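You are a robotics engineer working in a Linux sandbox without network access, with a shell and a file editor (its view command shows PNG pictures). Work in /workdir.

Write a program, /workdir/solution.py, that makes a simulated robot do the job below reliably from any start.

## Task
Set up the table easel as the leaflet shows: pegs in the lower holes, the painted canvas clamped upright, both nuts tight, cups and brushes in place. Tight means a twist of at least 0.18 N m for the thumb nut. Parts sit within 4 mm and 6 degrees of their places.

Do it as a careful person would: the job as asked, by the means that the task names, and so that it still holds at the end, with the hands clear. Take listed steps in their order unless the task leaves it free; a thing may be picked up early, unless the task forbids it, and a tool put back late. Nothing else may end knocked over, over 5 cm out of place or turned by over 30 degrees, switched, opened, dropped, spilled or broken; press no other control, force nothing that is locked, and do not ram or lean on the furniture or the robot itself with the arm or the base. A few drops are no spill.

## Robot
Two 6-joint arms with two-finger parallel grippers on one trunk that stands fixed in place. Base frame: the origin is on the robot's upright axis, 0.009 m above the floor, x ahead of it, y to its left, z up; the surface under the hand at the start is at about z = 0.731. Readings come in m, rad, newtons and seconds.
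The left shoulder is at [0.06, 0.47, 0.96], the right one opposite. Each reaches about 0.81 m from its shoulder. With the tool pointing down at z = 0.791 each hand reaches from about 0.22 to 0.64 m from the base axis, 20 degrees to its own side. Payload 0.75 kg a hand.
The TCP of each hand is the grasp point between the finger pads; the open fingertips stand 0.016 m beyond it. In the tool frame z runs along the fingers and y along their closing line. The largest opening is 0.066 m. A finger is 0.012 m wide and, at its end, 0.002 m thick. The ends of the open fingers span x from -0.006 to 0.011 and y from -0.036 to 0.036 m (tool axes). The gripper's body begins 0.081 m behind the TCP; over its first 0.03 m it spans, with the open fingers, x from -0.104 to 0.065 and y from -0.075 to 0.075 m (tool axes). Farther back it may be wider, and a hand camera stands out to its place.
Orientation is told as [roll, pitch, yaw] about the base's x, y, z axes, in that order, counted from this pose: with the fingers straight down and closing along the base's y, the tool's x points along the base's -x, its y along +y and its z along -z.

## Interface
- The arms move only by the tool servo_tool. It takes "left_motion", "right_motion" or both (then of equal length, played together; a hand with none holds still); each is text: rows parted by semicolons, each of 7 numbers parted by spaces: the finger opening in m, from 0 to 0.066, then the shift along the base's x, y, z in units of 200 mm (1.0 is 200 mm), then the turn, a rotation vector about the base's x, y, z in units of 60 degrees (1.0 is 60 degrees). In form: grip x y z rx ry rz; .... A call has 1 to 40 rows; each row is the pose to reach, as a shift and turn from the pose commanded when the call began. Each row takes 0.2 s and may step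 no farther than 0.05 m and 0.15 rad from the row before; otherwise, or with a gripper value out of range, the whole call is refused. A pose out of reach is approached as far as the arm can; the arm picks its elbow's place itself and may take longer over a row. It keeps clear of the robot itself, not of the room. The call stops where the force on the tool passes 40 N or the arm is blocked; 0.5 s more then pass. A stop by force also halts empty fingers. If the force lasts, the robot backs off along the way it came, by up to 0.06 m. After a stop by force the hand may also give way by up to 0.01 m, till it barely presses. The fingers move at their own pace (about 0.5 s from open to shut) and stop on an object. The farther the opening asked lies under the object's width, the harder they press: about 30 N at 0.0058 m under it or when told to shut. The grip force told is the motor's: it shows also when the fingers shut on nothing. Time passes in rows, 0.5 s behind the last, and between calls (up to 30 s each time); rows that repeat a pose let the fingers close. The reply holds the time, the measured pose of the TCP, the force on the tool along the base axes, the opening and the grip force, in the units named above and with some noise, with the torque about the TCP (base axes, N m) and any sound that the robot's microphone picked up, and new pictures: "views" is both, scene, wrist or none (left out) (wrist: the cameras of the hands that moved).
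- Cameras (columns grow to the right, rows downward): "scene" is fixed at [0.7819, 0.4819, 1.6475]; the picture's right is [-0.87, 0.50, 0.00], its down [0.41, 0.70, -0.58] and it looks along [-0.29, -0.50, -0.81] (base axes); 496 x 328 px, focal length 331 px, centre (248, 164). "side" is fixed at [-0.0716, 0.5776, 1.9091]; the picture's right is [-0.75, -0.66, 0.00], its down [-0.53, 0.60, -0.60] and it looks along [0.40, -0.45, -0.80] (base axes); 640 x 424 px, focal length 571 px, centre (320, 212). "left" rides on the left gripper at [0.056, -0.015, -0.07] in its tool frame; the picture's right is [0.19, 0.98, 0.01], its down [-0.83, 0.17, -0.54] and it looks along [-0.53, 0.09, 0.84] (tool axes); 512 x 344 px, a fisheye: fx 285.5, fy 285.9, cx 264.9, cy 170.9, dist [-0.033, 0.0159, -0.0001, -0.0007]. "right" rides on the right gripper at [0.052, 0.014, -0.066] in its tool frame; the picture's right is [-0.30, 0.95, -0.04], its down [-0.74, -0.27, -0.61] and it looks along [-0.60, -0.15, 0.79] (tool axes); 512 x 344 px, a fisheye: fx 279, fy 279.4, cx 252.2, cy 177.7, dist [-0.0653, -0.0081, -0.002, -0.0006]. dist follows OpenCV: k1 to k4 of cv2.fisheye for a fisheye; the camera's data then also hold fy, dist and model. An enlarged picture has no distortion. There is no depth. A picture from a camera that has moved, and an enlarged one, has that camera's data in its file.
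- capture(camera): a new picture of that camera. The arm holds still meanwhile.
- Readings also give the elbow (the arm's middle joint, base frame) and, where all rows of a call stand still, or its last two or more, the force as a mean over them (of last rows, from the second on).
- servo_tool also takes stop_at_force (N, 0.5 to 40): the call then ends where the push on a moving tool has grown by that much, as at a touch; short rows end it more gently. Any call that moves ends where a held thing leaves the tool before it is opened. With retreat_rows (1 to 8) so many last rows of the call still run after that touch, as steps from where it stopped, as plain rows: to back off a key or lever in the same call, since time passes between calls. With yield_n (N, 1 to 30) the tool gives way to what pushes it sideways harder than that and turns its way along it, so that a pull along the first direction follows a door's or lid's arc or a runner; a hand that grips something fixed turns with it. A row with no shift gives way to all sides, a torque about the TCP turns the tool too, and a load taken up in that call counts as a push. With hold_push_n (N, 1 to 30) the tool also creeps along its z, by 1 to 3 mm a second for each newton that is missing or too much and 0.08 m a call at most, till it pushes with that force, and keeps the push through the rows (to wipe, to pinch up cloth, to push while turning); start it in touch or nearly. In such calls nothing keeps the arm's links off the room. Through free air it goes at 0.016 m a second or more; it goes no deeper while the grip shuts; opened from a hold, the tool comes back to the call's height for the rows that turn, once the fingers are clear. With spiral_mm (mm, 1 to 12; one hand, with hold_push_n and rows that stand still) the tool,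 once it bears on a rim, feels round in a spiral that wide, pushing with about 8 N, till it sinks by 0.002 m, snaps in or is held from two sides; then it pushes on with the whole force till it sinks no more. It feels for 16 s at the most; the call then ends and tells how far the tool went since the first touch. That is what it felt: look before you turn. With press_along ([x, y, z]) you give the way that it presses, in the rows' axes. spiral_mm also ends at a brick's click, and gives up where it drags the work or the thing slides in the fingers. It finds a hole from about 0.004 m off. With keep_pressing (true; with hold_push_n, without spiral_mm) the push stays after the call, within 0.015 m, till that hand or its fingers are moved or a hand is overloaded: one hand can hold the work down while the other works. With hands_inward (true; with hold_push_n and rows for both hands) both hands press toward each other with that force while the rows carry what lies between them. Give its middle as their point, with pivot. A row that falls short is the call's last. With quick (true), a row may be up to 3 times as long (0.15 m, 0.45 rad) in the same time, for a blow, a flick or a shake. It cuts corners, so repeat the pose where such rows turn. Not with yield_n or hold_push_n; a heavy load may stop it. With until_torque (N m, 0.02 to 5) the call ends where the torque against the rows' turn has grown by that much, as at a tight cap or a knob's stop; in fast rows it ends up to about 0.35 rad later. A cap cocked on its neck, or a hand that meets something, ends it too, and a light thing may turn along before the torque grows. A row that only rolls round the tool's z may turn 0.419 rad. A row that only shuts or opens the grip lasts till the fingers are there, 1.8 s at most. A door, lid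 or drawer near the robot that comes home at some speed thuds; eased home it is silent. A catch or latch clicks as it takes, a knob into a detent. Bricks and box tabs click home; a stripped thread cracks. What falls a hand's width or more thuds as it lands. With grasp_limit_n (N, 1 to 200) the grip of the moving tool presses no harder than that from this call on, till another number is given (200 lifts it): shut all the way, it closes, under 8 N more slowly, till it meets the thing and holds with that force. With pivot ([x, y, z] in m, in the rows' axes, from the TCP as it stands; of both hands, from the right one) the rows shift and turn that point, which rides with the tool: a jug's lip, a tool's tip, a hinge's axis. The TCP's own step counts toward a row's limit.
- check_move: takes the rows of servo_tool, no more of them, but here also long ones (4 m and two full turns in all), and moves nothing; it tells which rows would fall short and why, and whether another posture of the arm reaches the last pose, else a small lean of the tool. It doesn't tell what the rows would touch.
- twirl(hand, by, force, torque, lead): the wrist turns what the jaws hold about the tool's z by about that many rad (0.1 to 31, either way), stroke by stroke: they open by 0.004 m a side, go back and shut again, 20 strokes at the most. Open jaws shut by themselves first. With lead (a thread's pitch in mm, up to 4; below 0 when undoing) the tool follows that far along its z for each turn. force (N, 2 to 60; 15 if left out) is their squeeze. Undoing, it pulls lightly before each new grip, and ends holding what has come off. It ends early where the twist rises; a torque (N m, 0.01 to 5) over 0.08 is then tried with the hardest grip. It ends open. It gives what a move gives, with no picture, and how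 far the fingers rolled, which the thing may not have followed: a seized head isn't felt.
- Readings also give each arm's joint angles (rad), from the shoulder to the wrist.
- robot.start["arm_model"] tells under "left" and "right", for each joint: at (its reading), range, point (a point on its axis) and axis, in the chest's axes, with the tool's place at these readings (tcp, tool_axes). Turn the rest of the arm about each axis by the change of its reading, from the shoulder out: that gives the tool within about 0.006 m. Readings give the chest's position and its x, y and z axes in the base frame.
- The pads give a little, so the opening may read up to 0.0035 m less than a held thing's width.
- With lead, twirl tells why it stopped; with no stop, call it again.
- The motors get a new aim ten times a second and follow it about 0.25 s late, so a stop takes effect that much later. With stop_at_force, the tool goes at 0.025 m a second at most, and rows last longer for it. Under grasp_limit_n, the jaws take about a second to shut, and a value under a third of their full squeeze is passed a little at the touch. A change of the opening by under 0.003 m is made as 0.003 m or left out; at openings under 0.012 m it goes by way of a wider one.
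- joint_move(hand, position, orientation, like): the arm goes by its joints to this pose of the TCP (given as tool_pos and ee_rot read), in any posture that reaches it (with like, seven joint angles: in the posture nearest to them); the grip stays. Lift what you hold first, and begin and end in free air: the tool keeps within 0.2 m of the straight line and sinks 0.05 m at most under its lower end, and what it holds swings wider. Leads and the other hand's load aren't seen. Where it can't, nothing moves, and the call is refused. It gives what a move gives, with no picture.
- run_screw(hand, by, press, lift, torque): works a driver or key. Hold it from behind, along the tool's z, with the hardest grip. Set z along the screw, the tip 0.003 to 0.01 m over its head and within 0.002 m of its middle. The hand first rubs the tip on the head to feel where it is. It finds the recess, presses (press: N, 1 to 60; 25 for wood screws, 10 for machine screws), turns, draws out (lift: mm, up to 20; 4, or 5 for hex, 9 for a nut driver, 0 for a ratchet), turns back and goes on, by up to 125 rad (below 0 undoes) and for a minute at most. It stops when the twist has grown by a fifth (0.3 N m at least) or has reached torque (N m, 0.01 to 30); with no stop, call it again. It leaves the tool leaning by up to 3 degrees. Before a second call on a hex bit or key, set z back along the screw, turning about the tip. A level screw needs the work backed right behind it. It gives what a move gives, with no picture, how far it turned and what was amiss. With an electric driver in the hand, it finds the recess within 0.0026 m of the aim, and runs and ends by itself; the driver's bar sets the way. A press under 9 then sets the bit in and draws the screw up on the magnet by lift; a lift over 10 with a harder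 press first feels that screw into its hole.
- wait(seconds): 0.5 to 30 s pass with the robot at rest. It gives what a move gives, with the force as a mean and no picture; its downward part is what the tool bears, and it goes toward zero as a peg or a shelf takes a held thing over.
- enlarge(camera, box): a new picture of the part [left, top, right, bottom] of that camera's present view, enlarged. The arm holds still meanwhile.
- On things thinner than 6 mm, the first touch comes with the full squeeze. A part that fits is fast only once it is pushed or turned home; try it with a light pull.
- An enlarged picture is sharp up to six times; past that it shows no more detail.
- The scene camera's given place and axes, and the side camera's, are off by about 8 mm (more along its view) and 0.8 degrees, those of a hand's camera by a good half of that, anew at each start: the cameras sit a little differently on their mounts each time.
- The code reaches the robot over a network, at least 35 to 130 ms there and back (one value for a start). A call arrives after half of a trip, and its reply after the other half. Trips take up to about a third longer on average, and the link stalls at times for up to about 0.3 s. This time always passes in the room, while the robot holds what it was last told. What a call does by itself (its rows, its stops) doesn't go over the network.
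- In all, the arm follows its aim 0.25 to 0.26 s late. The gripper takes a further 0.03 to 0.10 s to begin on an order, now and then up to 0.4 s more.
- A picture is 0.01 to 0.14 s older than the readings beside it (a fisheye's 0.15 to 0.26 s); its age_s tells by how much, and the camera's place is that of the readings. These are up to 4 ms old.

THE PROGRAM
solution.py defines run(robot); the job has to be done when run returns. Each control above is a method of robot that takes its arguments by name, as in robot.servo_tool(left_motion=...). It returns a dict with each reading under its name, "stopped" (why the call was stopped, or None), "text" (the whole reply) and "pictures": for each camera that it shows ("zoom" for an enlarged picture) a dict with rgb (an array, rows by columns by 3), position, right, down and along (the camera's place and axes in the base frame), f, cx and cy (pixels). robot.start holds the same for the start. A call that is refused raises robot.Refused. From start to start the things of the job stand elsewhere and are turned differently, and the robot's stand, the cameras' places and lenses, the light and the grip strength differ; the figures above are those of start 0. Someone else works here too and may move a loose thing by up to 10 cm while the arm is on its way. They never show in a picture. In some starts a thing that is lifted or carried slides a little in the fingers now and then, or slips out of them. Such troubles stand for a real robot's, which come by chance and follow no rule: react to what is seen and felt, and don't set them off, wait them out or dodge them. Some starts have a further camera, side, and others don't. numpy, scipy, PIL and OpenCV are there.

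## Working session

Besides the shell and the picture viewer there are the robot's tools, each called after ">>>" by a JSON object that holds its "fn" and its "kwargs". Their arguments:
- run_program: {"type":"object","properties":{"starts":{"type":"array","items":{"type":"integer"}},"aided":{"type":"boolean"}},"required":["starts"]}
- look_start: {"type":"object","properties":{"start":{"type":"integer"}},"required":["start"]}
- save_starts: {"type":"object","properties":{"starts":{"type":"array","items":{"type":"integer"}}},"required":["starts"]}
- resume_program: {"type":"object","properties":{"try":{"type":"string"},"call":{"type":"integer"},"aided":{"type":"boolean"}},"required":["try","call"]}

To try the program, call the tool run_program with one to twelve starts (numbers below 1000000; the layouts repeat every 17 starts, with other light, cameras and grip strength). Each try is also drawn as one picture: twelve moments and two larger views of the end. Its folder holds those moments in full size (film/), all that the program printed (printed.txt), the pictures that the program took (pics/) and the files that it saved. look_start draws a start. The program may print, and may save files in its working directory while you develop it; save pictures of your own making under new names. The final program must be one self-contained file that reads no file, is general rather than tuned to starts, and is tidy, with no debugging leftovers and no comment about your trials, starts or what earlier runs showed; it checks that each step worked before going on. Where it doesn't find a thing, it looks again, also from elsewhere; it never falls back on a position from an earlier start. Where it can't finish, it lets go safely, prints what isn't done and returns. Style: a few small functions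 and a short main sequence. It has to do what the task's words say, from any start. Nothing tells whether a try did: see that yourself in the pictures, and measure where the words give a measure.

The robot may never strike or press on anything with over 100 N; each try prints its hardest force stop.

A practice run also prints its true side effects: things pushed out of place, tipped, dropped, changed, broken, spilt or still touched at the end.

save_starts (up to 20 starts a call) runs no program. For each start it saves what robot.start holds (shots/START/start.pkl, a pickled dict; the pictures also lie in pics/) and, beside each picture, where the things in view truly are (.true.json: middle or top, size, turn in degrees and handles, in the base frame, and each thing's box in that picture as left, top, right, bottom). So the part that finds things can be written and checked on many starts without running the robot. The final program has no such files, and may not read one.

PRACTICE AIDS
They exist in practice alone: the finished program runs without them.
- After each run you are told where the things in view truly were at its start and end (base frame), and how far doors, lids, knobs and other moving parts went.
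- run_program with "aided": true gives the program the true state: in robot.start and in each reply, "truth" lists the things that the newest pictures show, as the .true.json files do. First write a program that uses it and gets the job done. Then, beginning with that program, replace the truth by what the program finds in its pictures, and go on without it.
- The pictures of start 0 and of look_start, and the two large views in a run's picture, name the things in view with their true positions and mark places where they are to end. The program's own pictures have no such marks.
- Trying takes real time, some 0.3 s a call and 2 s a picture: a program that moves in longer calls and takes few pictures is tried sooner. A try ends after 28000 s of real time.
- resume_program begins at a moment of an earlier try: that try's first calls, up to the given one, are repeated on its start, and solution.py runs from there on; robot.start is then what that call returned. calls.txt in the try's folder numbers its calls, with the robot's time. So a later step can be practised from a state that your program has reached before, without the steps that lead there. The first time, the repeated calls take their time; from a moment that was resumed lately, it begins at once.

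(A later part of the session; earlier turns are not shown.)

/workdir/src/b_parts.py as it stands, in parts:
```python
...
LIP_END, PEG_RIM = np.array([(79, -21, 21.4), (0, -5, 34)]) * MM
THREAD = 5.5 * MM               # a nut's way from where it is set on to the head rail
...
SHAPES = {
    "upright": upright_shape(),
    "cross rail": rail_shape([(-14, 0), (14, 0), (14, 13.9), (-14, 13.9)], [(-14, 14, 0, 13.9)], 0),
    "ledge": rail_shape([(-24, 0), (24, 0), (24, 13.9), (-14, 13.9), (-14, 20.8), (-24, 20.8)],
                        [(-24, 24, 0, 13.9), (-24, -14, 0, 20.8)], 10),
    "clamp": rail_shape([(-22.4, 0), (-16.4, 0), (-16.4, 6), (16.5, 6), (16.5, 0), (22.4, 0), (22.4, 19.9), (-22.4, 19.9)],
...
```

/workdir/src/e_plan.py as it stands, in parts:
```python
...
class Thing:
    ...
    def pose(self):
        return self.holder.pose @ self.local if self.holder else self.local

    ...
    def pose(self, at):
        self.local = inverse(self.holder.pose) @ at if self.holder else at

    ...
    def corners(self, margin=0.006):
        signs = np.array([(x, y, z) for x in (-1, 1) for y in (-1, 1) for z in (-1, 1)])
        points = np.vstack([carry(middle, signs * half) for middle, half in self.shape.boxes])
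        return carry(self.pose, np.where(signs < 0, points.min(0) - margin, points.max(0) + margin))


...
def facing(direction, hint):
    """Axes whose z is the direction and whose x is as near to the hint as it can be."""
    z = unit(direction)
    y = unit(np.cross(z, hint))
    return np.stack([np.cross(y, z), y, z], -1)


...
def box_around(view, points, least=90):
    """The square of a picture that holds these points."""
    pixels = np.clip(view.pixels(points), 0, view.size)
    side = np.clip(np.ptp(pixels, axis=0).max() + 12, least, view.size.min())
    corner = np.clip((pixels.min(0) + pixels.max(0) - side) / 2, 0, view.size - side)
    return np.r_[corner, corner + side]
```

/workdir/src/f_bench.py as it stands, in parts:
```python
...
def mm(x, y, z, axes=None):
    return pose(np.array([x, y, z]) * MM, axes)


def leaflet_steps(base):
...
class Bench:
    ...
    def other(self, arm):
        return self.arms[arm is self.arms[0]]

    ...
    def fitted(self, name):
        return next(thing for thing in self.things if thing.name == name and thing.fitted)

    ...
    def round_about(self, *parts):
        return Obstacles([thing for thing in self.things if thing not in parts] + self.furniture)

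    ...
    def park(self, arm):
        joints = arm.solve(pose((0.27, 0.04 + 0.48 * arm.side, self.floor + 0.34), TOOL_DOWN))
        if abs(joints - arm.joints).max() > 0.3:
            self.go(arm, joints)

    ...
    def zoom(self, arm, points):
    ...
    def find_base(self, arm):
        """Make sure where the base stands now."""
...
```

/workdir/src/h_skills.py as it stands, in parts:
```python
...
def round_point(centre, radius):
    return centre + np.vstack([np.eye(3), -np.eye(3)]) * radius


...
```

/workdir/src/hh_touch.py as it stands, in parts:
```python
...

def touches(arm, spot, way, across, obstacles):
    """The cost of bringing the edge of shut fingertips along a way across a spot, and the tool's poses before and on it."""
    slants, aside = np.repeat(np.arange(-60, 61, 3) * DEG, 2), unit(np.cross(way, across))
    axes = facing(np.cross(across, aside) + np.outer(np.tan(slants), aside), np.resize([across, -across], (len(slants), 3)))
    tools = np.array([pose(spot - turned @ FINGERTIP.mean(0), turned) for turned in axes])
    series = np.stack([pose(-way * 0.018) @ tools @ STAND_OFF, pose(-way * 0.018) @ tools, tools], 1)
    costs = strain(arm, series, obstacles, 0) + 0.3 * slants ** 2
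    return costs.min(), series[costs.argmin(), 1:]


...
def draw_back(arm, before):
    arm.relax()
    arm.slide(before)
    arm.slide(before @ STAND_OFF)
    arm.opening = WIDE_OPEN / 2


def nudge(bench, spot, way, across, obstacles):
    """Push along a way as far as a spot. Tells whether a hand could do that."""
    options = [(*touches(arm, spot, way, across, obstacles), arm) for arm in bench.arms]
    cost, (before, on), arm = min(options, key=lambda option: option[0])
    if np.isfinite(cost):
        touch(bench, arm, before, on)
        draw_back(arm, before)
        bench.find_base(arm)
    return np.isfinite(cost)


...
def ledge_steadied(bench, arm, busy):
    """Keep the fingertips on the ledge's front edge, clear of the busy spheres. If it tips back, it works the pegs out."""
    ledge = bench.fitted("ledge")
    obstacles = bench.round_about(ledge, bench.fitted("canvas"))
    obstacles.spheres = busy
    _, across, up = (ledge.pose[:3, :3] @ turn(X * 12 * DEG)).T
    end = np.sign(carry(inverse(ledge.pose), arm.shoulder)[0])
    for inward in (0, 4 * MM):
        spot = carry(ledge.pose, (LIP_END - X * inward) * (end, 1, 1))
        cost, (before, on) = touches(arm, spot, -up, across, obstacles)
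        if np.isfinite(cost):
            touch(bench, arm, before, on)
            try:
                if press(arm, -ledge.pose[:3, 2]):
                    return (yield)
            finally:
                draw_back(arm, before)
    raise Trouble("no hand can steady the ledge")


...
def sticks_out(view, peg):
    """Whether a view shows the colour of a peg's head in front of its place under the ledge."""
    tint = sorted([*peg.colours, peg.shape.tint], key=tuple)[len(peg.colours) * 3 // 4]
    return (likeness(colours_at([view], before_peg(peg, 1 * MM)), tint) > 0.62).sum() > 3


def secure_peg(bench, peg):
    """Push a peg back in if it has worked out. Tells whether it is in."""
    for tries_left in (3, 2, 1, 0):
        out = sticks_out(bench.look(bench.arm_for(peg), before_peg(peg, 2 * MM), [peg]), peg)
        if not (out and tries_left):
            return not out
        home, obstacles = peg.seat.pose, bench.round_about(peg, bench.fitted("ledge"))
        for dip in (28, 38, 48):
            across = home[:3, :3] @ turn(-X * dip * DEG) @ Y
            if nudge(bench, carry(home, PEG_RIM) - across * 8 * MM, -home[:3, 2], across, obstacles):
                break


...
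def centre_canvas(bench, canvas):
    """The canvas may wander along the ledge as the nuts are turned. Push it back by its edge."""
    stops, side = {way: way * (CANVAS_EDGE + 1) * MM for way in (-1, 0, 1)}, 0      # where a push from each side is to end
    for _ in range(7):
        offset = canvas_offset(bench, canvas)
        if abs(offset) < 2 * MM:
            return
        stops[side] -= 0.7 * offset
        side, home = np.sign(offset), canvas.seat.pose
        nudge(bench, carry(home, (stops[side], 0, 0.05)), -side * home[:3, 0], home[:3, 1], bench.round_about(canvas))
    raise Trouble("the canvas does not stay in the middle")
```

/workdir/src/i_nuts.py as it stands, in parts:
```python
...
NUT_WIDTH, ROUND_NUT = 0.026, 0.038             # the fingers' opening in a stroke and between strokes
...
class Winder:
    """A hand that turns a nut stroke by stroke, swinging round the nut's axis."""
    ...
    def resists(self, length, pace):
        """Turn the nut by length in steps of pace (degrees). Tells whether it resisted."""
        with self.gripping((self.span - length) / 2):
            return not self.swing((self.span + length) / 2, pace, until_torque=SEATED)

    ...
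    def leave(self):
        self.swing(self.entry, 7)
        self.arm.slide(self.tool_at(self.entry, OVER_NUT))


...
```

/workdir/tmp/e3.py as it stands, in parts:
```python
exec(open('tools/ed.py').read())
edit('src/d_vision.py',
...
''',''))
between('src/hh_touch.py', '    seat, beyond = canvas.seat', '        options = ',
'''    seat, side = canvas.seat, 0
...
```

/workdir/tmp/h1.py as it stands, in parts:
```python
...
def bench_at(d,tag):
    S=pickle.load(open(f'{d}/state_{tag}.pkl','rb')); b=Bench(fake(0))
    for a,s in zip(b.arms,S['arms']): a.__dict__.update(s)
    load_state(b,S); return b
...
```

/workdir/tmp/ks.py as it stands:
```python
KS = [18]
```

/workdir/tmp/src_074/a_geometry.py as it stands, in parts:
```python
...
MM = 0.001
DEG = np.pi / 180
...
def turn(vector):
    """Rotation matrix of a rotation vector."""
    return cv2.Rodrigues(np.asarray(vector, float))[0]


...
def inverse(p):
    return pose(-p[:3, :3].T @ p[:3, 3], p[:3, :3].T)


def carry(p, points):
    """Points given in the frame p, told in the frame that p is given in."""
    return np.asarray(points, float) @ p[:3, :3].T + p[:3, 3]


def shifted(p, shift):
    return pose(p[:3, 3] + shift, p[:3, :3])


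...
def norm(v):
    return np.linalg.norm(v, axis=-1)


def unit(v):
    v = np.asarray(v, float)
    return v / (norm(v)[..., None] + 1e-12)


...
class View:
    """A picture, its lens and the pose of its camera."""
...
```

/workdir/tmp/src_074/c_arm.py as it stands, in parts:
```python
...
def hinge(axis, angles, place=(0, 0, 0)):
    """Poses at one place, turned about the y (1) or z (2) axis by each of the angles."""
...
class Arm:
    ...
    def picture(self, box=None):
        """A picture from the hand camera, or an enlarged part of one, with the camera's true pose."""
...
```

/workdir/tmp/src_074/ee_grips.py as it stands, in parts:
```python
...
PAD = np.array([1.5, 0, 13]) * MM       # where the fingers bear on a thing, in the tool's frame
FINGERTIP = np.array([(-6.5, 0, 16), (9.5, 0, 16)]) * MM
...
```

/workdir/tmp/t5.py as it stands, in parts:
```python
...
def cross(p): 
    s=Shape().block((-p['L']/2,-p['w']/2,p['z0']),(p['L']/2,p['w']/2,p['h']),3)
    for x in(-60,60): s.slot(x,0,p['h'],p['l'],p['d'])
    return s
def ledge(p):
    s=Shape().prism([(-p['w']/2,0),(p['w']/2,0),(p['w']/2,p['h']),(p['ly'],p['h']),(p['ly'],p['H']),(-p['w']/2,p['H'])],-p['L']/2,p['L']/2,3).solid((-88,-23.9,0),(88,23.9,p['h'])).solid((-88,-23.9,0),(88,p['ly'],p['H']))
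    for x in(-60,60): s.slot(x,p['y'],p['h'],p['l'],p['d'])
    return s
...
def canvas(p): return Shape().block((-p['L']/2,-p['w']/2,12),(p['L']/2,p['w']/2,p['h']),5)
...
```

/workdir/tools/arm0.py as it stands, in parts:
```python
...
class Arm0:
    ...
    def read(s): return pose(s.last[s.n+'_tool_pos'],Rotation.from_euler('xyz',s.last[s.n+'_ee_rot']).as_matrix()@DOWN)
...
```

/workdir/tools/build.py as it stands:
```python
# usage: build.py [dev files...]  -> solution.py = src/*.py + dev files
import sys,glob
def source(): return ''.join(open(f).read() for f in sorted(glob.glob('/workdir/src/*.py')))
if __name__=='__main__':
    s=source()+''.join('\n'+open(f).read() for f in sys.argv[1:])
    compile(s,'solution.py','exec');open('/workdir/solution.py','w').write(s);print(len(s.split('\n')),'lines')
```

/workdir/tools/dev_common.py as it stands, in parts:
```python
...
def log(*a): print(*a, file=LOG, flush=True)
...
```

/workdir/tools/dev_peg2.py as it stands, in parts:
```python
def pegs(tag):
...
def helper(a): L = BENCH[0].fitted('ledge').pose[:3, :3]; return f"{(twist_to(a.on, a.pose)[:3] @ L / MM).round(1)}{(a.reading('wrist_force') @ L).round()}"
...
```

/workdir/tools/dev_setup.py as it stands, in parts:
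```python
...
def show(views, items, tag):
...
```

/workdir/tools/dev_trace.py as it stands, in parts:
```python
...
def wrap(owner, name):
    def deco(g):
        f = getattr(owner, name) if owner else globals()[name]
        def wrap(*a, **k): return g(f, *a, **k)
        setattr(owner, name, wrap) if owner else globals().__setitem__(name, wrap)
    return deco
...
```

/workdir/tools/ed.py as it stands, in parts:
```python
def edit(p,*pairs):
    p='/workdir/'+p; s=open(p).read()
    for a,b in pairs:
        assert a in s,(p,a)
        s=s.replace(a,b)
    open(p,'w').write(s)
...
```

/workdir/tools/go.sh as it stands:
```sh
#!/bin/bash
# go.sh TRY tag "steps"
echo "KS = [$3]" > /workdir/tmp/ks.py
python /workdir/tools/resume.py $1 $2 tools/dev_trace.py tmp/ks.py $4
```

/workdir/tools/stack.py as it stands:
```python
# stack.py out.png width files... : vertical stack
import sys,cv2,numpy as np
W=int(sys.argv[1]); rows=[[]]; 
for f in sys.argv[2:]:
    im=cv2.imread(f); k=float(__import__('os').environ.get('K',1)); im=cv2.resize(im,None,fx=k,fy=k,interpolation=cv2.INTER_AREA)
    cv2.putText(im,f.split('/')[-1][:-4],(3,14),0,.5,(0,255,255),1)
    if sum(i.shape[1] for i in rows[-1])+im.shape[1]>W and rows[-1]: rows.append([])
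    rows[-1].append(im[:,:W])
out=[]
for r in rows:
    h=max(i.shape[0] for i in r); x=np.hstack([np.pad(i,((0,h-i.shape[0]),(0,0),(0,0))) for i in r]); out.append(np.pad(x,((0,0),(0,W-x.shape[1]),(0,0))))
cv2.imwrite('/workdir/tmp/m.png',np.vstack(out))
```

View /workdir/tmp/m.png

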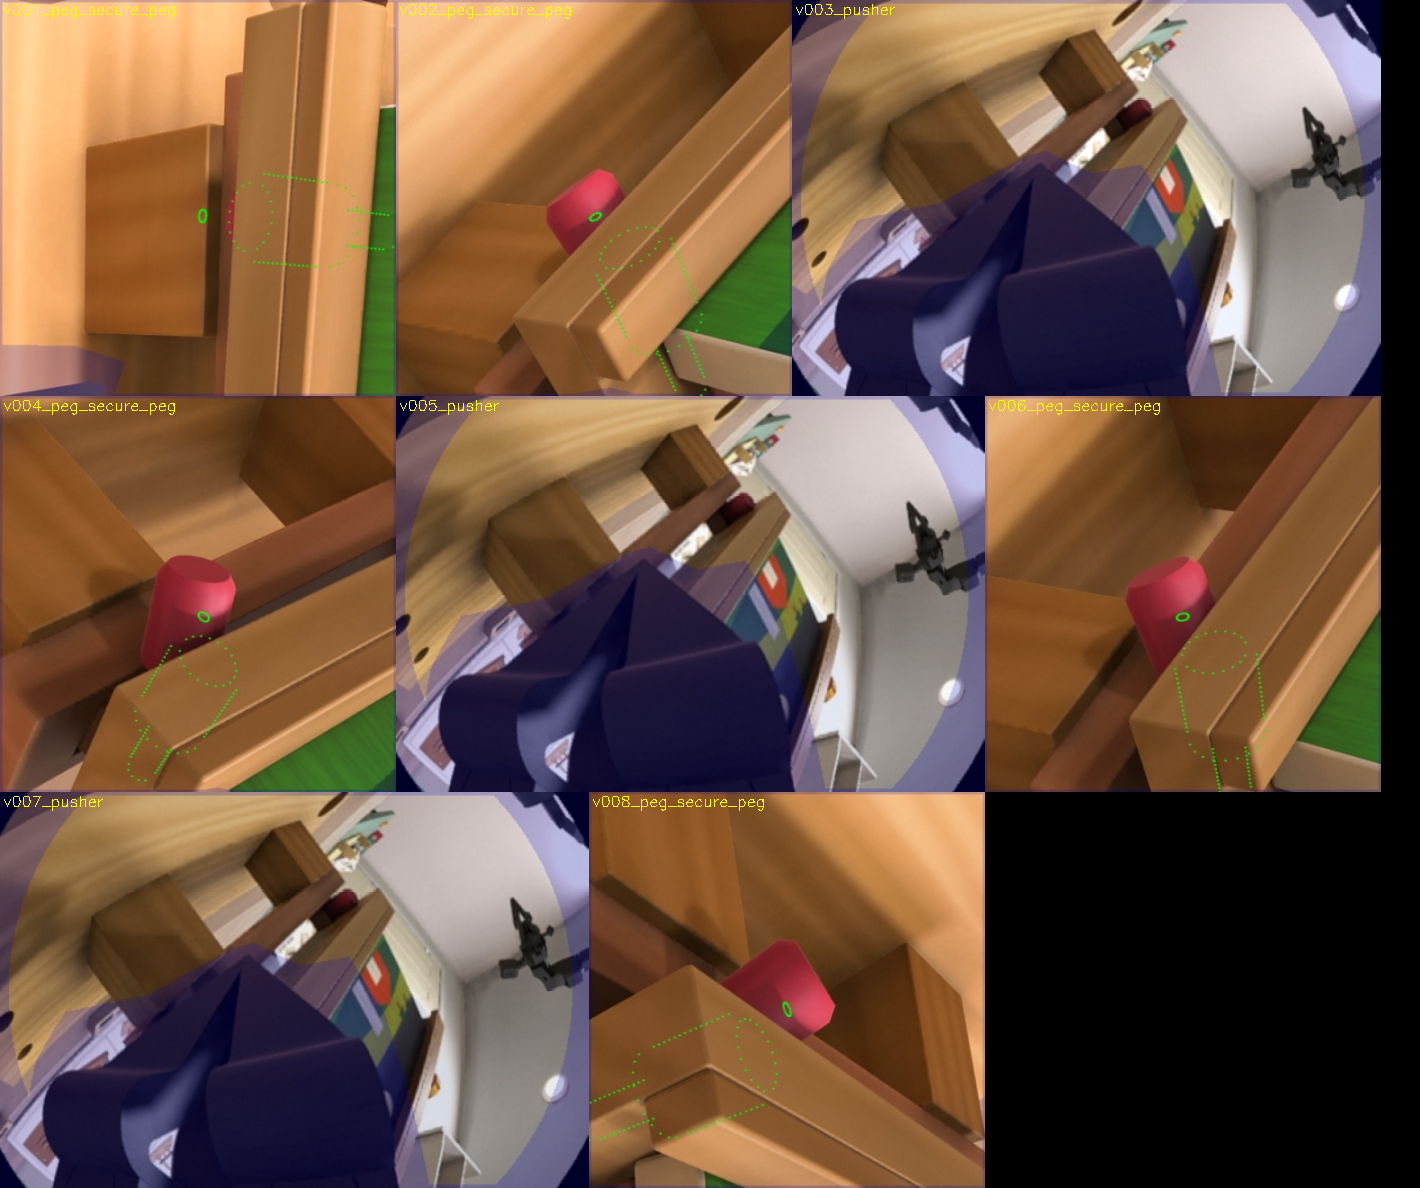

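```bash
cd /workdir && python - <<'E'
exec(open('tools/ed.py').read())
edit('src/hh_touch.py',
('''def touches(arm, spot, way, across, obstacles):
    """The cost of bringing the edge of shut fingertips along a way across a spot, and the tool's poses before and on it."""
    slants, aside = np.repeat(np.arange(-60, 61, 3) * DEG, 2), unit(np.cross(way, across))
    axes = facing(np.cross(across, aside) + np.outer(np.tan(slants), aside), np.resize([across, -across], (len(slants), 3)))
    tools = np.array([pose(spot - turned @ FINGERTIP.mean(0), turned) for turned in axes])
''','''def touches(arm, spot, way, obstacles):
    """The cost of bringing shut fingertips along a way to a spot, and the tool's poses before and on it.

    The spot is a pose: the fingertips' edge lies along its x, and the fingers may slant away from its z."""
    slants, flips = np.mgrid[-60:61:3, 0:360:180].reshape(2, -1) * DEG
    tools = spot @ hinge(2, 90 * DEG) @ hinge(1, slants) @ hinge(2, flips - 90 * DEG) @ pose(-FINGERTIP.mean(0))
'''),
("def nudge(bench, spot, way, across, obstacles):","def nudge(bench, spot, way, obstacles):"),
("options = [(*touches(arm, spot, way, across, obstacles), arm)","options = [(*touches(arm, spot, way, obstacles), arm)"),
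("touches(arm, spot, -up, across, obstacles)","touches(arm, pose(spot, facing(-up, across)), -up, obstacles)"),
("""        side, home = np.sign(offset), canvas.seat.pose
        nudge(bench, carry(home, (stops[side], 0, 0.05)), -side * home[:3, 0], home[:3, 1], bench.round_about(canvas))
""","""        side = np.sign(offset)
        spot = canvas.seat.pose @ pose((stops[side], 0, 0.05), facing(-side * X, Y))
        nudge(bench, spot, spot[:3, 2], bench.round_about(canvas))
"""),
('''"""Push a peg back in if it has worked out. Tells whether it is in."""''','''"""If a peg has worked out, push its drooping head up and in. Tells whether it is in."""'''),
("""            across = home[:3, :3] @ turn(-X * dip * DEG) @ Y
            if nudge(bench, carry(home, PEG_RIM) - across * 8 * MM, -home[:3, 2], across, obstacles):
""","""            spot = home @ pose(PEG_RIM - Z * 2 * MM, turn(-X * dip * DEG) @ facing(-Z, Y)) @ mm(-8, 0, 0)
            if nudge(bench, spot, home[:3, :3] @ unit(Y - Z), obstacles):
"""))
E
tools/go.sh 074_start143 s10 "18" tools/dev_peg2.py; cat > tmp/h4.py <<'E'
import sys; sys.path.insert(0,'/workdir/tmp')
from h1 import *
for d in sorted(glob.glob('/workdir/runs/074_*')+glob.glob('/workdir/runs/070_start1[23][15]')):
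    out=[]
    b=bench_at(d,'s11'); S=leaflet_steps(b.base)
    for k in (3,4):
        H=S[k].pose; peg=min((t for t in b.things if t.name=='peg'),key=lambda t:norm(t.pose[:3,3]-H[:3,3]))
        for dip in (28,38,48):
            spot = H @ pose(PEG_RIM - Z * 2 * MM, turn(-X * dip * DEG) @ facing(-Z, Y)) @ mm(-8, 0, 0)
            out.append('%.1f'%min(touches(a,spot,H[:3,:3]@unit(Y-Z),b.round_about(peg,b.fitted('ledge')))[0] for a in b.arms))
        out.append('|')
    for k in (9,10):
        b=bench_at(d,f'n{k}'); seat=leaflet_steps(b.base)[k]
        nut=min((t for t in b.things if t.name=='nut'),key=lambda t:norm(t.pose[:3,3]-seat.pose[:3,3]))
        w=Winder(b,nut,seat.pose@pose(-Z*THREAD)); arm=b.other(w.arm); ledge=b.fitted('ledge')
        ob=b.round_about(ledge,b.fitted('canvas')); ob.spheres=w.room; L=ledge.pose[:3,:3]@turn(X*12*DEG); end=np.sign(carry(inverse(ledge.pose),arm.shoulder)[0])
        c,(be,on)=touches(arm,pose(carry(ledge.pose,LIP_END*(end,1,1)),facing(-L[:,2],L[:,1])),-L[:,2],ob)
        out.append((carry(inverse(ledge.pose),(on@arm.mount)[:3,3])/MM).round())
    print(d[-3:],int(d[-3:])%17,*out,flush=True)
E
python tmp/h4.py; tools/go.sh 074_start143 s10 "18" tools/dev_peg2.py
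```

```text
2657 lines
try 074_start143 call 959
121 2 0.4 0.2 0.2 | 0.4 0.3 0.3 | [136. -88.  70.] [142. -86.  63.]
125 6 inf inf 0.7 | inf inf 3.3 | [128.   6.  95.] [-135.   10.   90.]
131 12 inf inf 1.2 | 0.6 0.5 0.5 | [145.  12.  88.] [145.  12.  88.]
135 16 0.3 0.2 0.3 | 0.3 0.2 0.2 | [138. -80.  75.] [-136.  -86.   72.]
136 0 0.3 0.3 0.3 | 0.3 0.2 0.3 | [128. -74.  80.] [-135.  -82.   78.]
140 4 0.3 0.2 0.2 | 0.3 0.2 0.3 | [134. -80.  84.] [137. -80.  81.]
143 7 1.3 0.6 0.4 | 0.8 0.5 0.3 | [135. -88.  80.] [-140.  -86.   78.]
145 9 0.6 0.3 0.2 | 0.3 0.2 0.3 | [132. -83.  78.] [-137.  -82.   66.]
146 10 0.3 0.2 0.3 | 0.3 0.2 0.3 | [139. -81.  75.] [-128.  -70.   64.]
149 13 0.3 0.2 0.2 | 0.3 0.2 0.3 | [127. -85.  83.] [-139.  -85.   75.]
150 14 inf 1.1 0.6 | 1.5 1.0 0.9 | [130.  18.  83.] [130.  18.  83.]
2657 lines
try 074_start143 call 959
```

>>> {"fn": "resume_program", "kwargs": {"try": "074_start143", "call": 959, "aided": true}}

```text
start 143: the program ran to its end; ended at 1900 s after 83 calls; force stops 0; side effects: none; picture: runs/077_start143/film.png
truly, at the start (base frame, m): easel base middle [0.373, -0.008, 0.771], turned -87.0 degrees; easel upright middle [0.572, 0.103, 0.858], turned 88.0 degrees; rest peg middle [0.594, -0.341, 0.757], turned -36.0 degrees; easel upright middle [0.567, -0.037, 0.858], turned 88.0 degrees; rest peg middle [0.334, -0.288, 0.757], turned -79.0 degrees; cross rail middle [0.31, 0.292, 0.747], turned 86.0 degrees; picture ledge middle [0.402, 0.28, 0.751], turned 83.0 degrees; top clamp middle [0.485, 0.258, 0.75], turned 93.0 degrees; head rail middle [0.575, 0.266, 0.746], turned 101.0 degrees; painted canvas middle [0.568, -0.272, 0.79], turned 88.0 degrees; dipper cup middle [0.262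, -0.061, 0.757], turned -17.0 degrees; dipper cup middle [0.422, -0.391, 0.759], turned -89.0 degrees; blue stencil brush middle [0.453, -0.247, 0.801], turned -156.0 degrees; green stencil brush middle [0.47, -0.204, 0.796], turned 160.0 degrees; yellow stencil brush middle [0.465, -0.333, 0.791], turned 52.0 degrees; thumb nut middle [0.259, -0.396, 0.742], turned -125.0 degrees
truly, at the end (base frame, m): easel base middle [0.373, -0.008, 0.771], turned -87.0 degrees; easel upright middle [0.386, 0.053, 0.881], turned 93.0 degrees; rest peg middle [0.362, -0.064, 0.82], turned -88.0 degrees; easel upright middle [0.393, -0.067, 0.881], turned 93.0 degrees; cross rail middle [0.376, -0.008, 0.806], turned 93.0 degrees; picture ledge middle [0.371, -0.008, 0.838], turned -87.0 degrees; top clamp middle [0.395, -0.007, 0.943], turned -87.0 degrees; head rail middle [0.409, -0.004, 0.979], turned 93.0 degrees; painted canvas middle [0.376, -0.009, 0.892], turned -87.0 degrees; dipper cup middle [0.26, -0.061, 0.757], turned -15.0 degrees; dipper cup middle [0.422, -0.391, 0.759], turned -89.0 degrees; blue stencil brush middle [0.453, -0.247, 0.801], turned -156.0 degrees; green stencil brush middle [0.47, -0.203, 0.796], turned 160.0 degrees; yellow stencil brush middle [0.465, -0.333, 0.791], turned 52.0 degrees; thumb nut middle [0.258, -0.396, 0.742], turned -125.0 degrees; thumb nut middle [0.407, 0.054, 0.993], turned -49.0 degrees
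fitted 10 [1042 t1900 cpu5] MB 227
```

```bash
cd /workdir; cut -c1-200 runs/077_start143/log.txt | grep -v register | sed 's/peg \[-6[^ ]* //'
```

```text
PEGS before peg [58.3,-18.5,53.5]/102 led [-0.1,-9.7,73.4]/6 can [1.1,-15.2,127.2]/13 [966 t1801 cpu1]
  PEG secure_peg  -60 090000000 [ 18. 149. 159.]
PEGS before peg [58.3,-18.5,53.5]/102 led [-0.1,-9.7,73.4]/6 can [1.1,-15.2,127.2]/13 [970 t1808 cpu1]
  PEG secure_peg OUT 60 000089990 [103. 126. 128.]
  touch right [-0.96 -0.25  0.15] [-2.  -1.  -3.2] [-1.4 -1.3 -2.8] [987 t1834 cpu2]
PEGS on [ 0.8 -1.4 -3.5][ 1. -1. -3.] peg [56.3,-18.7,55.5]/95 peg [57.3,-18.8,55.5]/95 led [-1.1,-8.9,74.5]/12 can [1.2,-14.4,128.4]/13 [989 t1834 cpu2]
PEGS off peg [56.3,-18.6,54.5]/100 led [-0.1,-9.9,74.3]/8 can [1.2,-14.2,127.4]/13 [995 t1839 cpu2]
    3 find_base base moved [ 0.1  0.5 -0.  -0.  -0.  -0. ] sup 0.91 468 0.89
  PEG secure_peg OUT 60 000889990 [149.  57.  96.]
  touch right [-0.96 -0.25  0.15] [-2.4 -0.7 -3.2] [-2.2 -2.5 -3.4] [1010 t1859 cpu3]
PEGS on [ 0.6 -1.8 -3.6][ 2. -2. -4.] peg [56.3,-18.7,55.5]/95 led [-1.1,-8.9,74.5]/13 can [1.2,-13.3,127.6]/13 [1011 t1859 cpu3]
PEGS off peg [56.3,-18.6,54.5]/100 led [-0.1,-9.9,74.3]/7 can [1.2,-14.2,127.4]/13 [1017 t1864 cpu3]
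    5 find_base base moved [-0.2 -0.5  0.   0.   0.   0.1] sup 0.89 485 0.86
  PEG secure_peg OUT 60 009999999 [142.  64. 127.]
  touch right [-0.96 -0.25  0.15] [-3.7  0.6 -2. ] [-1.1 -0.1 -4.2] [1028 t1881 cpu4]
PEGS on [-0.8 -3.3 -2.6][ 0. -0. -4.] peg [55.3,-18.7,55.5]/95 led [-1.1,-8.9,74.5]/13 can [1.2,-13.3,127.6]/13 [1029 t1881 cpu4]
PEGS off peg [55.3,-18.3,53.6]/100 led [-0.1,-9.7,73.4]/7 can [1.2,-14.2,127.4]/13 [1035 t1885 cpu4]
    7 find_base base moved [ 0.4 -0.1 -0.  -0.  -0.  -0.1] sup 0.84 309 0.85
  PEG secure_peg OUT 60 009999999 [125.  70. 131.]
STATE end call 1041 time 1895.5
```

```bash
cd /workdir && python - <<'E'
exec(open('tools/ed.py').read())
edit('src/hh_touch.py',("pose(PEG_RIM - Z * 2 * MM, turn(","mm(0, -3, 31, turn("),("unit(Y - Z)","unit(0.55 * Y - Z)"))
E
tools/go.sh 074_start143 s10 "18" tools/dev_peg2.py
```

```text
2657 lines
try 074_start143 call 959
```

>>> {"fn": "resume_program", "kwargs": {"try": "074_start143", "call": 959, "aided": true}}

```text
start 143: the program ran to its end; ended at 1889 s after 77 calls; force stops 0; side effects: none; picture: runs/078_start143/film.png
truly, at the start (base frame, m): easel base middle [0.373, -0.008, 0.771], turned -87.0 degrees; easel upright middle [0.572, 0.103, 0.858], turned 88.0 degrees; rest peg middle [0.594, -0.341, 0.757], turned -36.0 degrees; easel upright middle [0.567, -0.037, 0.858], turned 88.0 degrees; rest peg middle [0.334, -0.288, 0.757], turned -79.0 degrees; cross rail middle [0.31, 0.292, 0.747], turned 86.0 degrees; picture ledge middle [0.402, 0.28, 0.751], turned 83.0 degrees; top clamp middle [0.485, 0.258, 0.75], turned 93.0 degrees; head rail middle [0.575, 0.266, 0.746], turned 101.0 degrees; painted canvas middle [0.568, -0.272, 0.79],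 turned 88.0 degrees; dipper cup middle [0.262, -0.061, 0.757], turned -17.0 degrees; dipper cup middle [0.422, -0.391, 0.759], turned -89.0 degrees; blue stencil brush middle [0.453, -0.247, 0.801], turned -156.0 degrees; green stencil brush middle [0.47, -0.204, 0.796], turned 160.0 degrees; yellow stencil brush middle [0.465, -0.333, 0.791], turned 52.0 degrees; thumb nut middle [0.259, -0.396, 0.742], turned -125.0 degrees
truly, at the end (base frame, m): easel base middle [0.373, -0.008, 0.771], turned -87.0 degrees; easel upright middle [0.386, 0.053, 0.881], turned 93.0 degrees; rest peg middle [0.362, -0.065, 0.821], turned -87.0 degrees; easel upright middle [0.393, -0.067, 0.881], turned 93.0 degrees; cross rail middle [0.376, -0.008, 0.806], turned 93.0 degrees; picture ledge middle [0.371, -0.008, 0.839], turned -87.0 degrees; top clamp middle [0.394, -0.006, 0.943], turned -87.0 degrees; head rail middle [0.409, -0.004, 0.979], turned 93.0 degrees; painted canvas middle [0.376, -0.009, 0.892], turned -87.0 degrees; dipper cup middle [0.26, -0.061, 0.757], turned -15.0 degrees; dipper cup middle [0.422, -0.391, 0.759], turned -89.0 degrees; blue stencil brush middle [0.453, -0.247, 0.801], turned -156.0 degrees; green stencil brush middle [0.47, -0.203, 0.796], turned 160.0 degrees; yellow stencil brush middle [0.465, -0.333, 0.791], turned 52.0 degrees; thumb nut middle [0.258, -0.396, 0.742], turned -125.0 degrees; thumb nut middle [0.407, 0.054, 0.993], turned -49.0 degrees
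fitted 10 [1036 t1889 cpu6] MB 237
```

```bash
cd /workdir; cut -c1-200 runs/078_start143/log.txt | grep -v "register\|find_base" | sed 's/peg \[-6[^ ]* //; s/ can .*//'
```

```text
PEGS before peg [58.3,-18.5,53.5]/102 led [-0.1,-9.7,73.4]/6
  PEG secure_peg  -60 090000000 [ 17. 147. 158.]
PEGS before peg [58.3,-18.5,53.5]/102 led [-0.1,-9.7,73.4]/6
  PEG secure_peg OUT 60 000089990 [103. 125. 129.]
  touch right [-0.84 -0.47  0.27] [-10.7   4.   -3.8] [-5.2 -0.9 -3.2] [982 t1829 cpu2]
PEGS on [-4.6 -9.6 -5.6][ 1. -5. -4.] peg [57.4,-17.5,53.7]/101 led [-0.1,-9.9,74.3]/7
PEGS off peg [57.4,-17.6,54.7]/101 led [-0.1,-9.9,74.3]/7
  PEG secure_peg OUT 60 789999999 [103.  59. 156.]
  touch right [-0.84 -0.47  0.27] [-11.1   4.3  -3.7] [-5.5 -1.4 -2.8] [1003 t1849 cpu4]
PEGS on [ -4.9 -10.   -5.6][ 1. -5. -4.] peg [57.4,-17.6,54.7]/101 led [-1.1,-8.9,74.5]/8
PEGS off peg [56.4,-17.6,54.7]/99 led [-1.1,-8.9,74.5]/9
  PEG secure_peg OUT 60 000899900 [142.  78.  92.]
  touch right [-0.84 -0.47  0.27] [-4.9 -0.8 -3.9] [-2.5 -2.9 -3.8] [1021 t1870 cpu5]
PEGS on [ 0.5 -4.1 -4.7][ 3. -2. -4.] peg [56.4,-17.8,55.7]/95 led [-1.1,-8.9,74.5]/11
PEGS off peg [56.3,-18.6,54.5]/100 led [-0.1,-9.9,74.3]/8
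  PEG secure_peg OUT 60 889999999 [112.  51. 181.]
STATE end call 1034 time 1882.5
```

```bash
cd /workdir && cat > tools/dev_mid.py <<'E'
@wrap(None, 'tighten')
def _(f, b, nut, seat):
    w = Winder(b, nut, seat.pose @ pose(-Z * THREAD)); h = w.helper
    nut.pose = shifted(nut.pose, np.array([-1.6, -.6, .1]) * MM)
    w.home = w.home @ pose(carry(inverse(w.home), nut.pose[:3, 3]) * (1, 1, 0))
    w.angle, w.arm.opening, w.arm.sure, h.opening, h.sure, h.on = w.span, ROUND_NUT, False, 0, False, h.pose
    log(w.arm.name, w.span, 'tip', (carry(inverse(b.fitted('ledge').pose) @ h.pose, FINGERTIP) / MM).round(1))
    pegs('mid ' + helper(h)); show([h.picture()], [], 'helper'); show([b.zoom(h, round_point(carry(h.pose, PAD), .02))], [(SHAPES['ledge'], b.fitted('ledge').pose)], 'helperz')
    for cam in ('side', 'scene'):
        v = View(h.robot.capture(camera=cam)['pictures'][cam]); bx = box_around(v, round_point(carry(h.pose, PAD), .03), 60)
        cv2.imwrite(f'v000_{cam}.jpg', h.robot.enlarge(camera=cam, box=[int(x) for x in bx])['pictures']['zoom']['rgb'][..., ::-1])
    for k in range(12):
        if any([sticks_out(b.zoom(h, p.corners(0)), p) for p in b.pegs()][1:]): break
        w.resists(w.span, 6); pegs(f'k{k} ' + helper(h))
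    w.leave(); draw_back(h, shifted(h.pose, Z * .018)); b.park(h); b.find_base(w.arm)
    secure_peg(b, max(b.pegs(), key=lambda p: p.seat.local[0, 3]))
E
sed -i 's/for p in b.pegs()\]\[1:\])/for p in b.pegs() if p.seat.local[0, 3] > 0])/' tools/dev_mid.py
tools/go.sh 074_start143 n9 "9" "tools/dev_peg2.py tools/dev_mid.py"; cat tools/resume.py | head -20; grep -n "def resumed" -A12 tools/dev_*.py | cut -c1-220
```

```text
2674 lines
try 074_start143 call 810
# usage: resume.py TRYDIR tag devfile...   builds solution.py for resuming
import sys,pickle,subprocess,glob
sys.path.insert(0,'/workdir/tools')
from embed import embed
d=glob.glob(f'/workdir/runs/{sys.argv[1]}*')[0]
if sys.argv[2]=='survey':
    S=pickle.load(open(d+'/survey.pkl','rb')); S={k:S[k] for k in('base','arms','truth')}; S['call']=85
else: S=pickle.load(open(f'{d}/state_{sys.argv[2]}.pkl','rb'))
embed(S); subprocess.run(['python','/workdir/tools/build.py','tools/dev_common.py','tmp/state.py','tools/dev_setup.py']+sys.argv[3:]); print('try',d.split('/')[-1],'call',S['call'])
tools/dev_setup.py:14:def resumed(robot):
tools/dev_setup.py-15-    R = Counted(robot, STATE['call'])
tools/dev_setup.py-16-    R.start = dict(robot.start, pictures={n: R.capture(camera=n)['pictures'][n] for n in ('left', 'right')})
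tools/dev_setup.py-17-    R.start.update({k: v for k, v in R.wait(seconds=.5).items() if k != 'pictures'})
tools/dev_setup.py-18-    b = MAIN(R)
tools/dev_setup.py-19-    for a, s in zip(b.arms, STATE['arms']): a.__dict__.update(s)
tools/dev_setup.py-20-    for a in b.arms:
tools/dev_setup.py-21-        if hasattr(a, 'lagv'): a.lag.values, a.lag.doubt = a.lagv
tools/dev_setup.py-22-    if 'things' in STATE:
tools/dev_setup.py-23-        load_state(b, STATE)
tools/dev_setup.py-24-    else:
tools/dev_setup.py-25-        tr = STATE['truth']; W = shifted(STATE['base'], -Z * FEET * MM) @ inverse(true_pose(tr[0]))
tools/dev_setup.py-26-        b.base = Thing('base', BASE, STATE['base']); b.floor = b.base.pose[2, 3] - FEET * MM
```

>>> {"fn": "resume_program", "kwargs": {"try": "074_start143", "call": 840, "aided": true}}

```text
start 143: the program ran to its end; ended at 1733 s after 167 calls; force stops 0; side effects: none; picture: runs/079_start143/film.png
truly, at the start (base frame, m): easel base middle [0.373, -0.008, 0.771], turned -87.0 degrees; easel upright middle [0.572, 0.103, 0.858], turned 88.0 degrees; rest peg middle [0.594, -0.341, 0.757], turned -36.0 degrees; easel upright middle [0.567, -0.037, 0.858], turned 88.0 degrees; rest peg middle [0.334, -0.288, 0.757], turned -79.0 degrees; cross rail middle [0.31, 0.292, 0.747], turned 86.0 degrees; picture ledge middle [0.402, 0.28, 0.751], turned 83.0 degrees; top clamp middle [0.485, 0.258, 0.75], turned 93.0 degrees; head rail middle [0.575, 0.266, 0.746], turned 101.0 degrees; painted canvas middle [0.568, -0.272, 0.79], turned 88.0 degrees; dipper cup middle [0.262, -0.061, 0.757], turned -17.0 degrees; dipper cup middle [0.422, -0.391, 0.759], turned -89.0 degrees; blue stencil brush middle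 [0.453, -0.247, 0.801], turned -156.0 degrees; green stencil brush middle [0.47, -0.204, 0.796], turned 160.0 degrees; yellow stencil brush middle [0.465, -0.333, 0.791], turned 52.0 degrees; thumb nut middle [0.259, -0.396, 0.742], turned -125.0 degrees
truly, at the end (base frame, m): easel base middle [0.373, -0.008, 0.771], turned -87.0 degrees; easel upright middle [0.386, 0.053, 0.881], turned 93.0 degrees; rest peg middle [0.369, -0.067, 0.823], turned -95.0 degrees; easel upright middle [0.392, -0.067, 0.881], turned 93.0 degrees; cross rail middle [0.376, -0.008, 0.806], turned 93.0 degrees; picture ledge middle [0.372, -0.008, 0.84], turned -87.0 degrees; top clamp middle [0.394, -0.006, 0.945], turned -87.0 degrees; head rail middle [0.408, -0.005, 0.979], turned 93.0 degrees; painted canvas middle [0.376, -0.008, 0.894], turned -87.0 degrees; dipper cup middle [0.26, -0.061, 0.757], turned -16.0 degrees; dipper cup middle [0.422, -0.391, 0.759], turned -89.0 degrees; blue stencil brush middle [0.453, -0.247, 0.801], turned -156.0 degrees; green stencil brush middle [0.47, -0.203, 0.796], turned 160.0 degrees; yellow stencil brush middle [0.465, -0.333, 0.791], turned 52.0 degrees; thumb nut middle [0.258, -0.396, 0.742], turned -125.0 degrees; thumb nut middle [0.406, 0.055, 0.994], turned -115.0 degrees
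fitted 10 [977 t1733 cpu5] MB 243
```

```bash
cd /workdir; cut -c1-220 runs/079_start143/log.txt | grep -v "register\|find_base\|^\[{"; K=0.9 python tools/stack.py 1420 $(ls runs/079_start143/v*.jpg | head -6)
```

```text
left 135 tip [[ 77.6 -11.   19.5]
 [ 77.3 -26.7  16.3]]
PEGS mid [0. 0. 0.][ 1. -0.  6.] led [-0.1,-10.1,75.3]/3 can [0.1,-15.5,129.2]/11 [817 t1538 cpu2]
  PEG _  60 000000000 [ 72.  83. 105.]
    stroke 1 left 135 (135.0, 6) 0.12  135 [ 0.2 -1.2 -0. ] T 0.06 F [-5. -5. -1.] 0.0256 [831 t1557 cpu2]
PEGS s1 [0. 0. 0.][ 1. -0.  7.] peg [59.9,-9.1,57.2]/88 led [-0.1,-10.1,75.3]/3 can [0.1,-15.5,129.2]/11 [836 t1558 cpu2]
PEGS k0 [0. 0. 0.][ 1. -0.  7.] peg [59.9,-9.1,57.2]/88 led [-0.1,-10.1,75.3]/3 can [0.1,-15.5,129.2]/11 [840 t1558 cpu2]
  PEG _  60 000000000 [ 72.  83. 105.]
PEGS k1 [ 0.   0.  -0.1][ 0. -0.  6.] peg [59.9,-9.1,57.2]/88 led [-0.1,-10.1,75.3]/3 can [0.1,-15.5,129.2]/11 [850 t1574 cpu3]
  PEG _  60 000000000 [ 72.  83. 105.]
PEGS s3 [ 0.   0.  -0.1][-0. -1.  6.] peg [59.9,-9.1,57.2]/88 led [-0.1,-10.1,75.3]/3 can [0.1,-15.5,129.2]/11 [860 t1589 cpu3]
PEGS k2 [ 0.   0.  -0.1][-0. -1.  6.] peg [59.9,-9.1,57.2]/88 led [-0.1,-10.1,75.3]/3 can [0.1,-15.5,129.2]/11 [864 t1589 cpu3]
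  PEG _  60 000000000 [ 72.  83. 105.]
PEGS k3 [ 0.1 -0.1 -0.1][ 1. -1.  7.] peg [59.9,-9.1,57.2]/88 led [-0.2,-11.1,75.2]/3 can [0.1,-15.5,129.2]/11 [874 t1605 cpu3]
  PEG _  60 000700000 [ 72.  83. 105.]
PEGS s5 [ 0.1 -0.1 -0.1][ 0. -0.  6.] peg [59.8,-10.1,57.1]/88 led [-0.2,-11.1,75.2]/3 can [0.1,-15.5,129.2]/12 [884 t1620 cpu3]
PEGS k4 [ 0.1 -0.1 -0.1][ 0. -0.  6.] peg [59.8,-10.1,57.1]/88 led [-0.2,-11.1,75.2]/3 can [0.1,-15.5,129.2]/12 [888 t1620 cpu3]
  PEG _  60 000800000 [ 72.  83. 105.]
PEGS k5 [ 0.1 -0.1 -0.1][ 0. -0.  7.] peg [59.8,-10.1,57.1]/88 led [-0.2,-11.1,75.2]/3 can [0.1,-15.5,129.2]/12 [898 t1637 cpu3]
  PEG _  60 000900000 [ 72.  83. 105.]
    stroke 7 left 135 (135.0, 6) 0.12  135 [ 0.5 -1.   0.4] T 0.03 F [-2. -4. -0.] 0.0256 [903 t1650 cpu3]
PEGS s7 [ 0.1 -0.1 -0.1][ 0. -0.  6.] peg [58.8,-10.0,57.1]/88 led [-0.2,-11.1,75.2]/3 can [0.1,-16.5,129.0]/12 [908 t1651 cpu3]
PEGS k6 [ 0.1 -0.1 -0.1][ 0. -0.  6.] peg [58.8,-10.0,57.1]/88 led [-0.2,-11.1,75.2]/3 can [0.1,-16.5,129.0]/12 [912 t1651 cpu3]
  PEG _  60 000800000 [ 72.  83. 105.]
PEGS k7 [ 0.1 -0.1 -0.1][-0. -1.  7.] peg [59.8,-11.0,56.9]/88 led [-0.2,-11.1,75.2]/3 can [0.1,-16.5,129.0]/12 [922 t1668 cpu3]
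  PEG _  60 000800000 [ 72.  83. 105.]
PEGS s9 [ 0.1 -0.1 -0.1][1. 0. 7.] peg [58.8,-11.2,57.9]/88 led [-0.2,-11.1,75.2]/3 can [0.1,-16.5,129.0]/12 [932 t1684 cpu4]
PEGS k8 [ 0.1 -0.1 -0.1][1. 0. 7.] peg [58.8,-11.2,57.9]/88 led [-0.2,-11.1,75.2]/3 can [0.1,-16.5,129.0]/12 [936 t1684 cpu4]
  PEG _  60 000830000 [ 72.  83. 105.]
PEGS k9 [ 0.1 -0.1 -0.1][-1. -1.  6.] peg [58.7,-12.1,57.7]/89 led [-0.2,-11.1,75.2]/3 can [0.1,-16.5,129.0]/12 [946 t1700 cpu4]
  PEG _ OUT 60 000880000 [ 72.  83. 105.]
PEGS on [ 0.1 -0.1 -0.1][ 1. -0.  6.] peg [58.7,-12.1,57.7]/89 led [-0.2,-11.1,75.2]/3 can [0.1,-16.5,129.0]/12 [954 t1706 cpu4]
PEGS off peg [58.7,-12.1,57.7]/86 led [-0.1,-9.1,75.5]/7 can [0.2,-14.5,129.4]/13 [964 t1712 cpu4]
PEGS before peg [58.7,-12.1,57.7]/86 led [-0.1,-9.1,75.5]/7 can [0.2,-14.5,129.4]/13 [972 t1719 cpu4]
  PEG secure_peg  60 009920000 [101. 117. 131.]
STATE end call 976 time 1729.4
```

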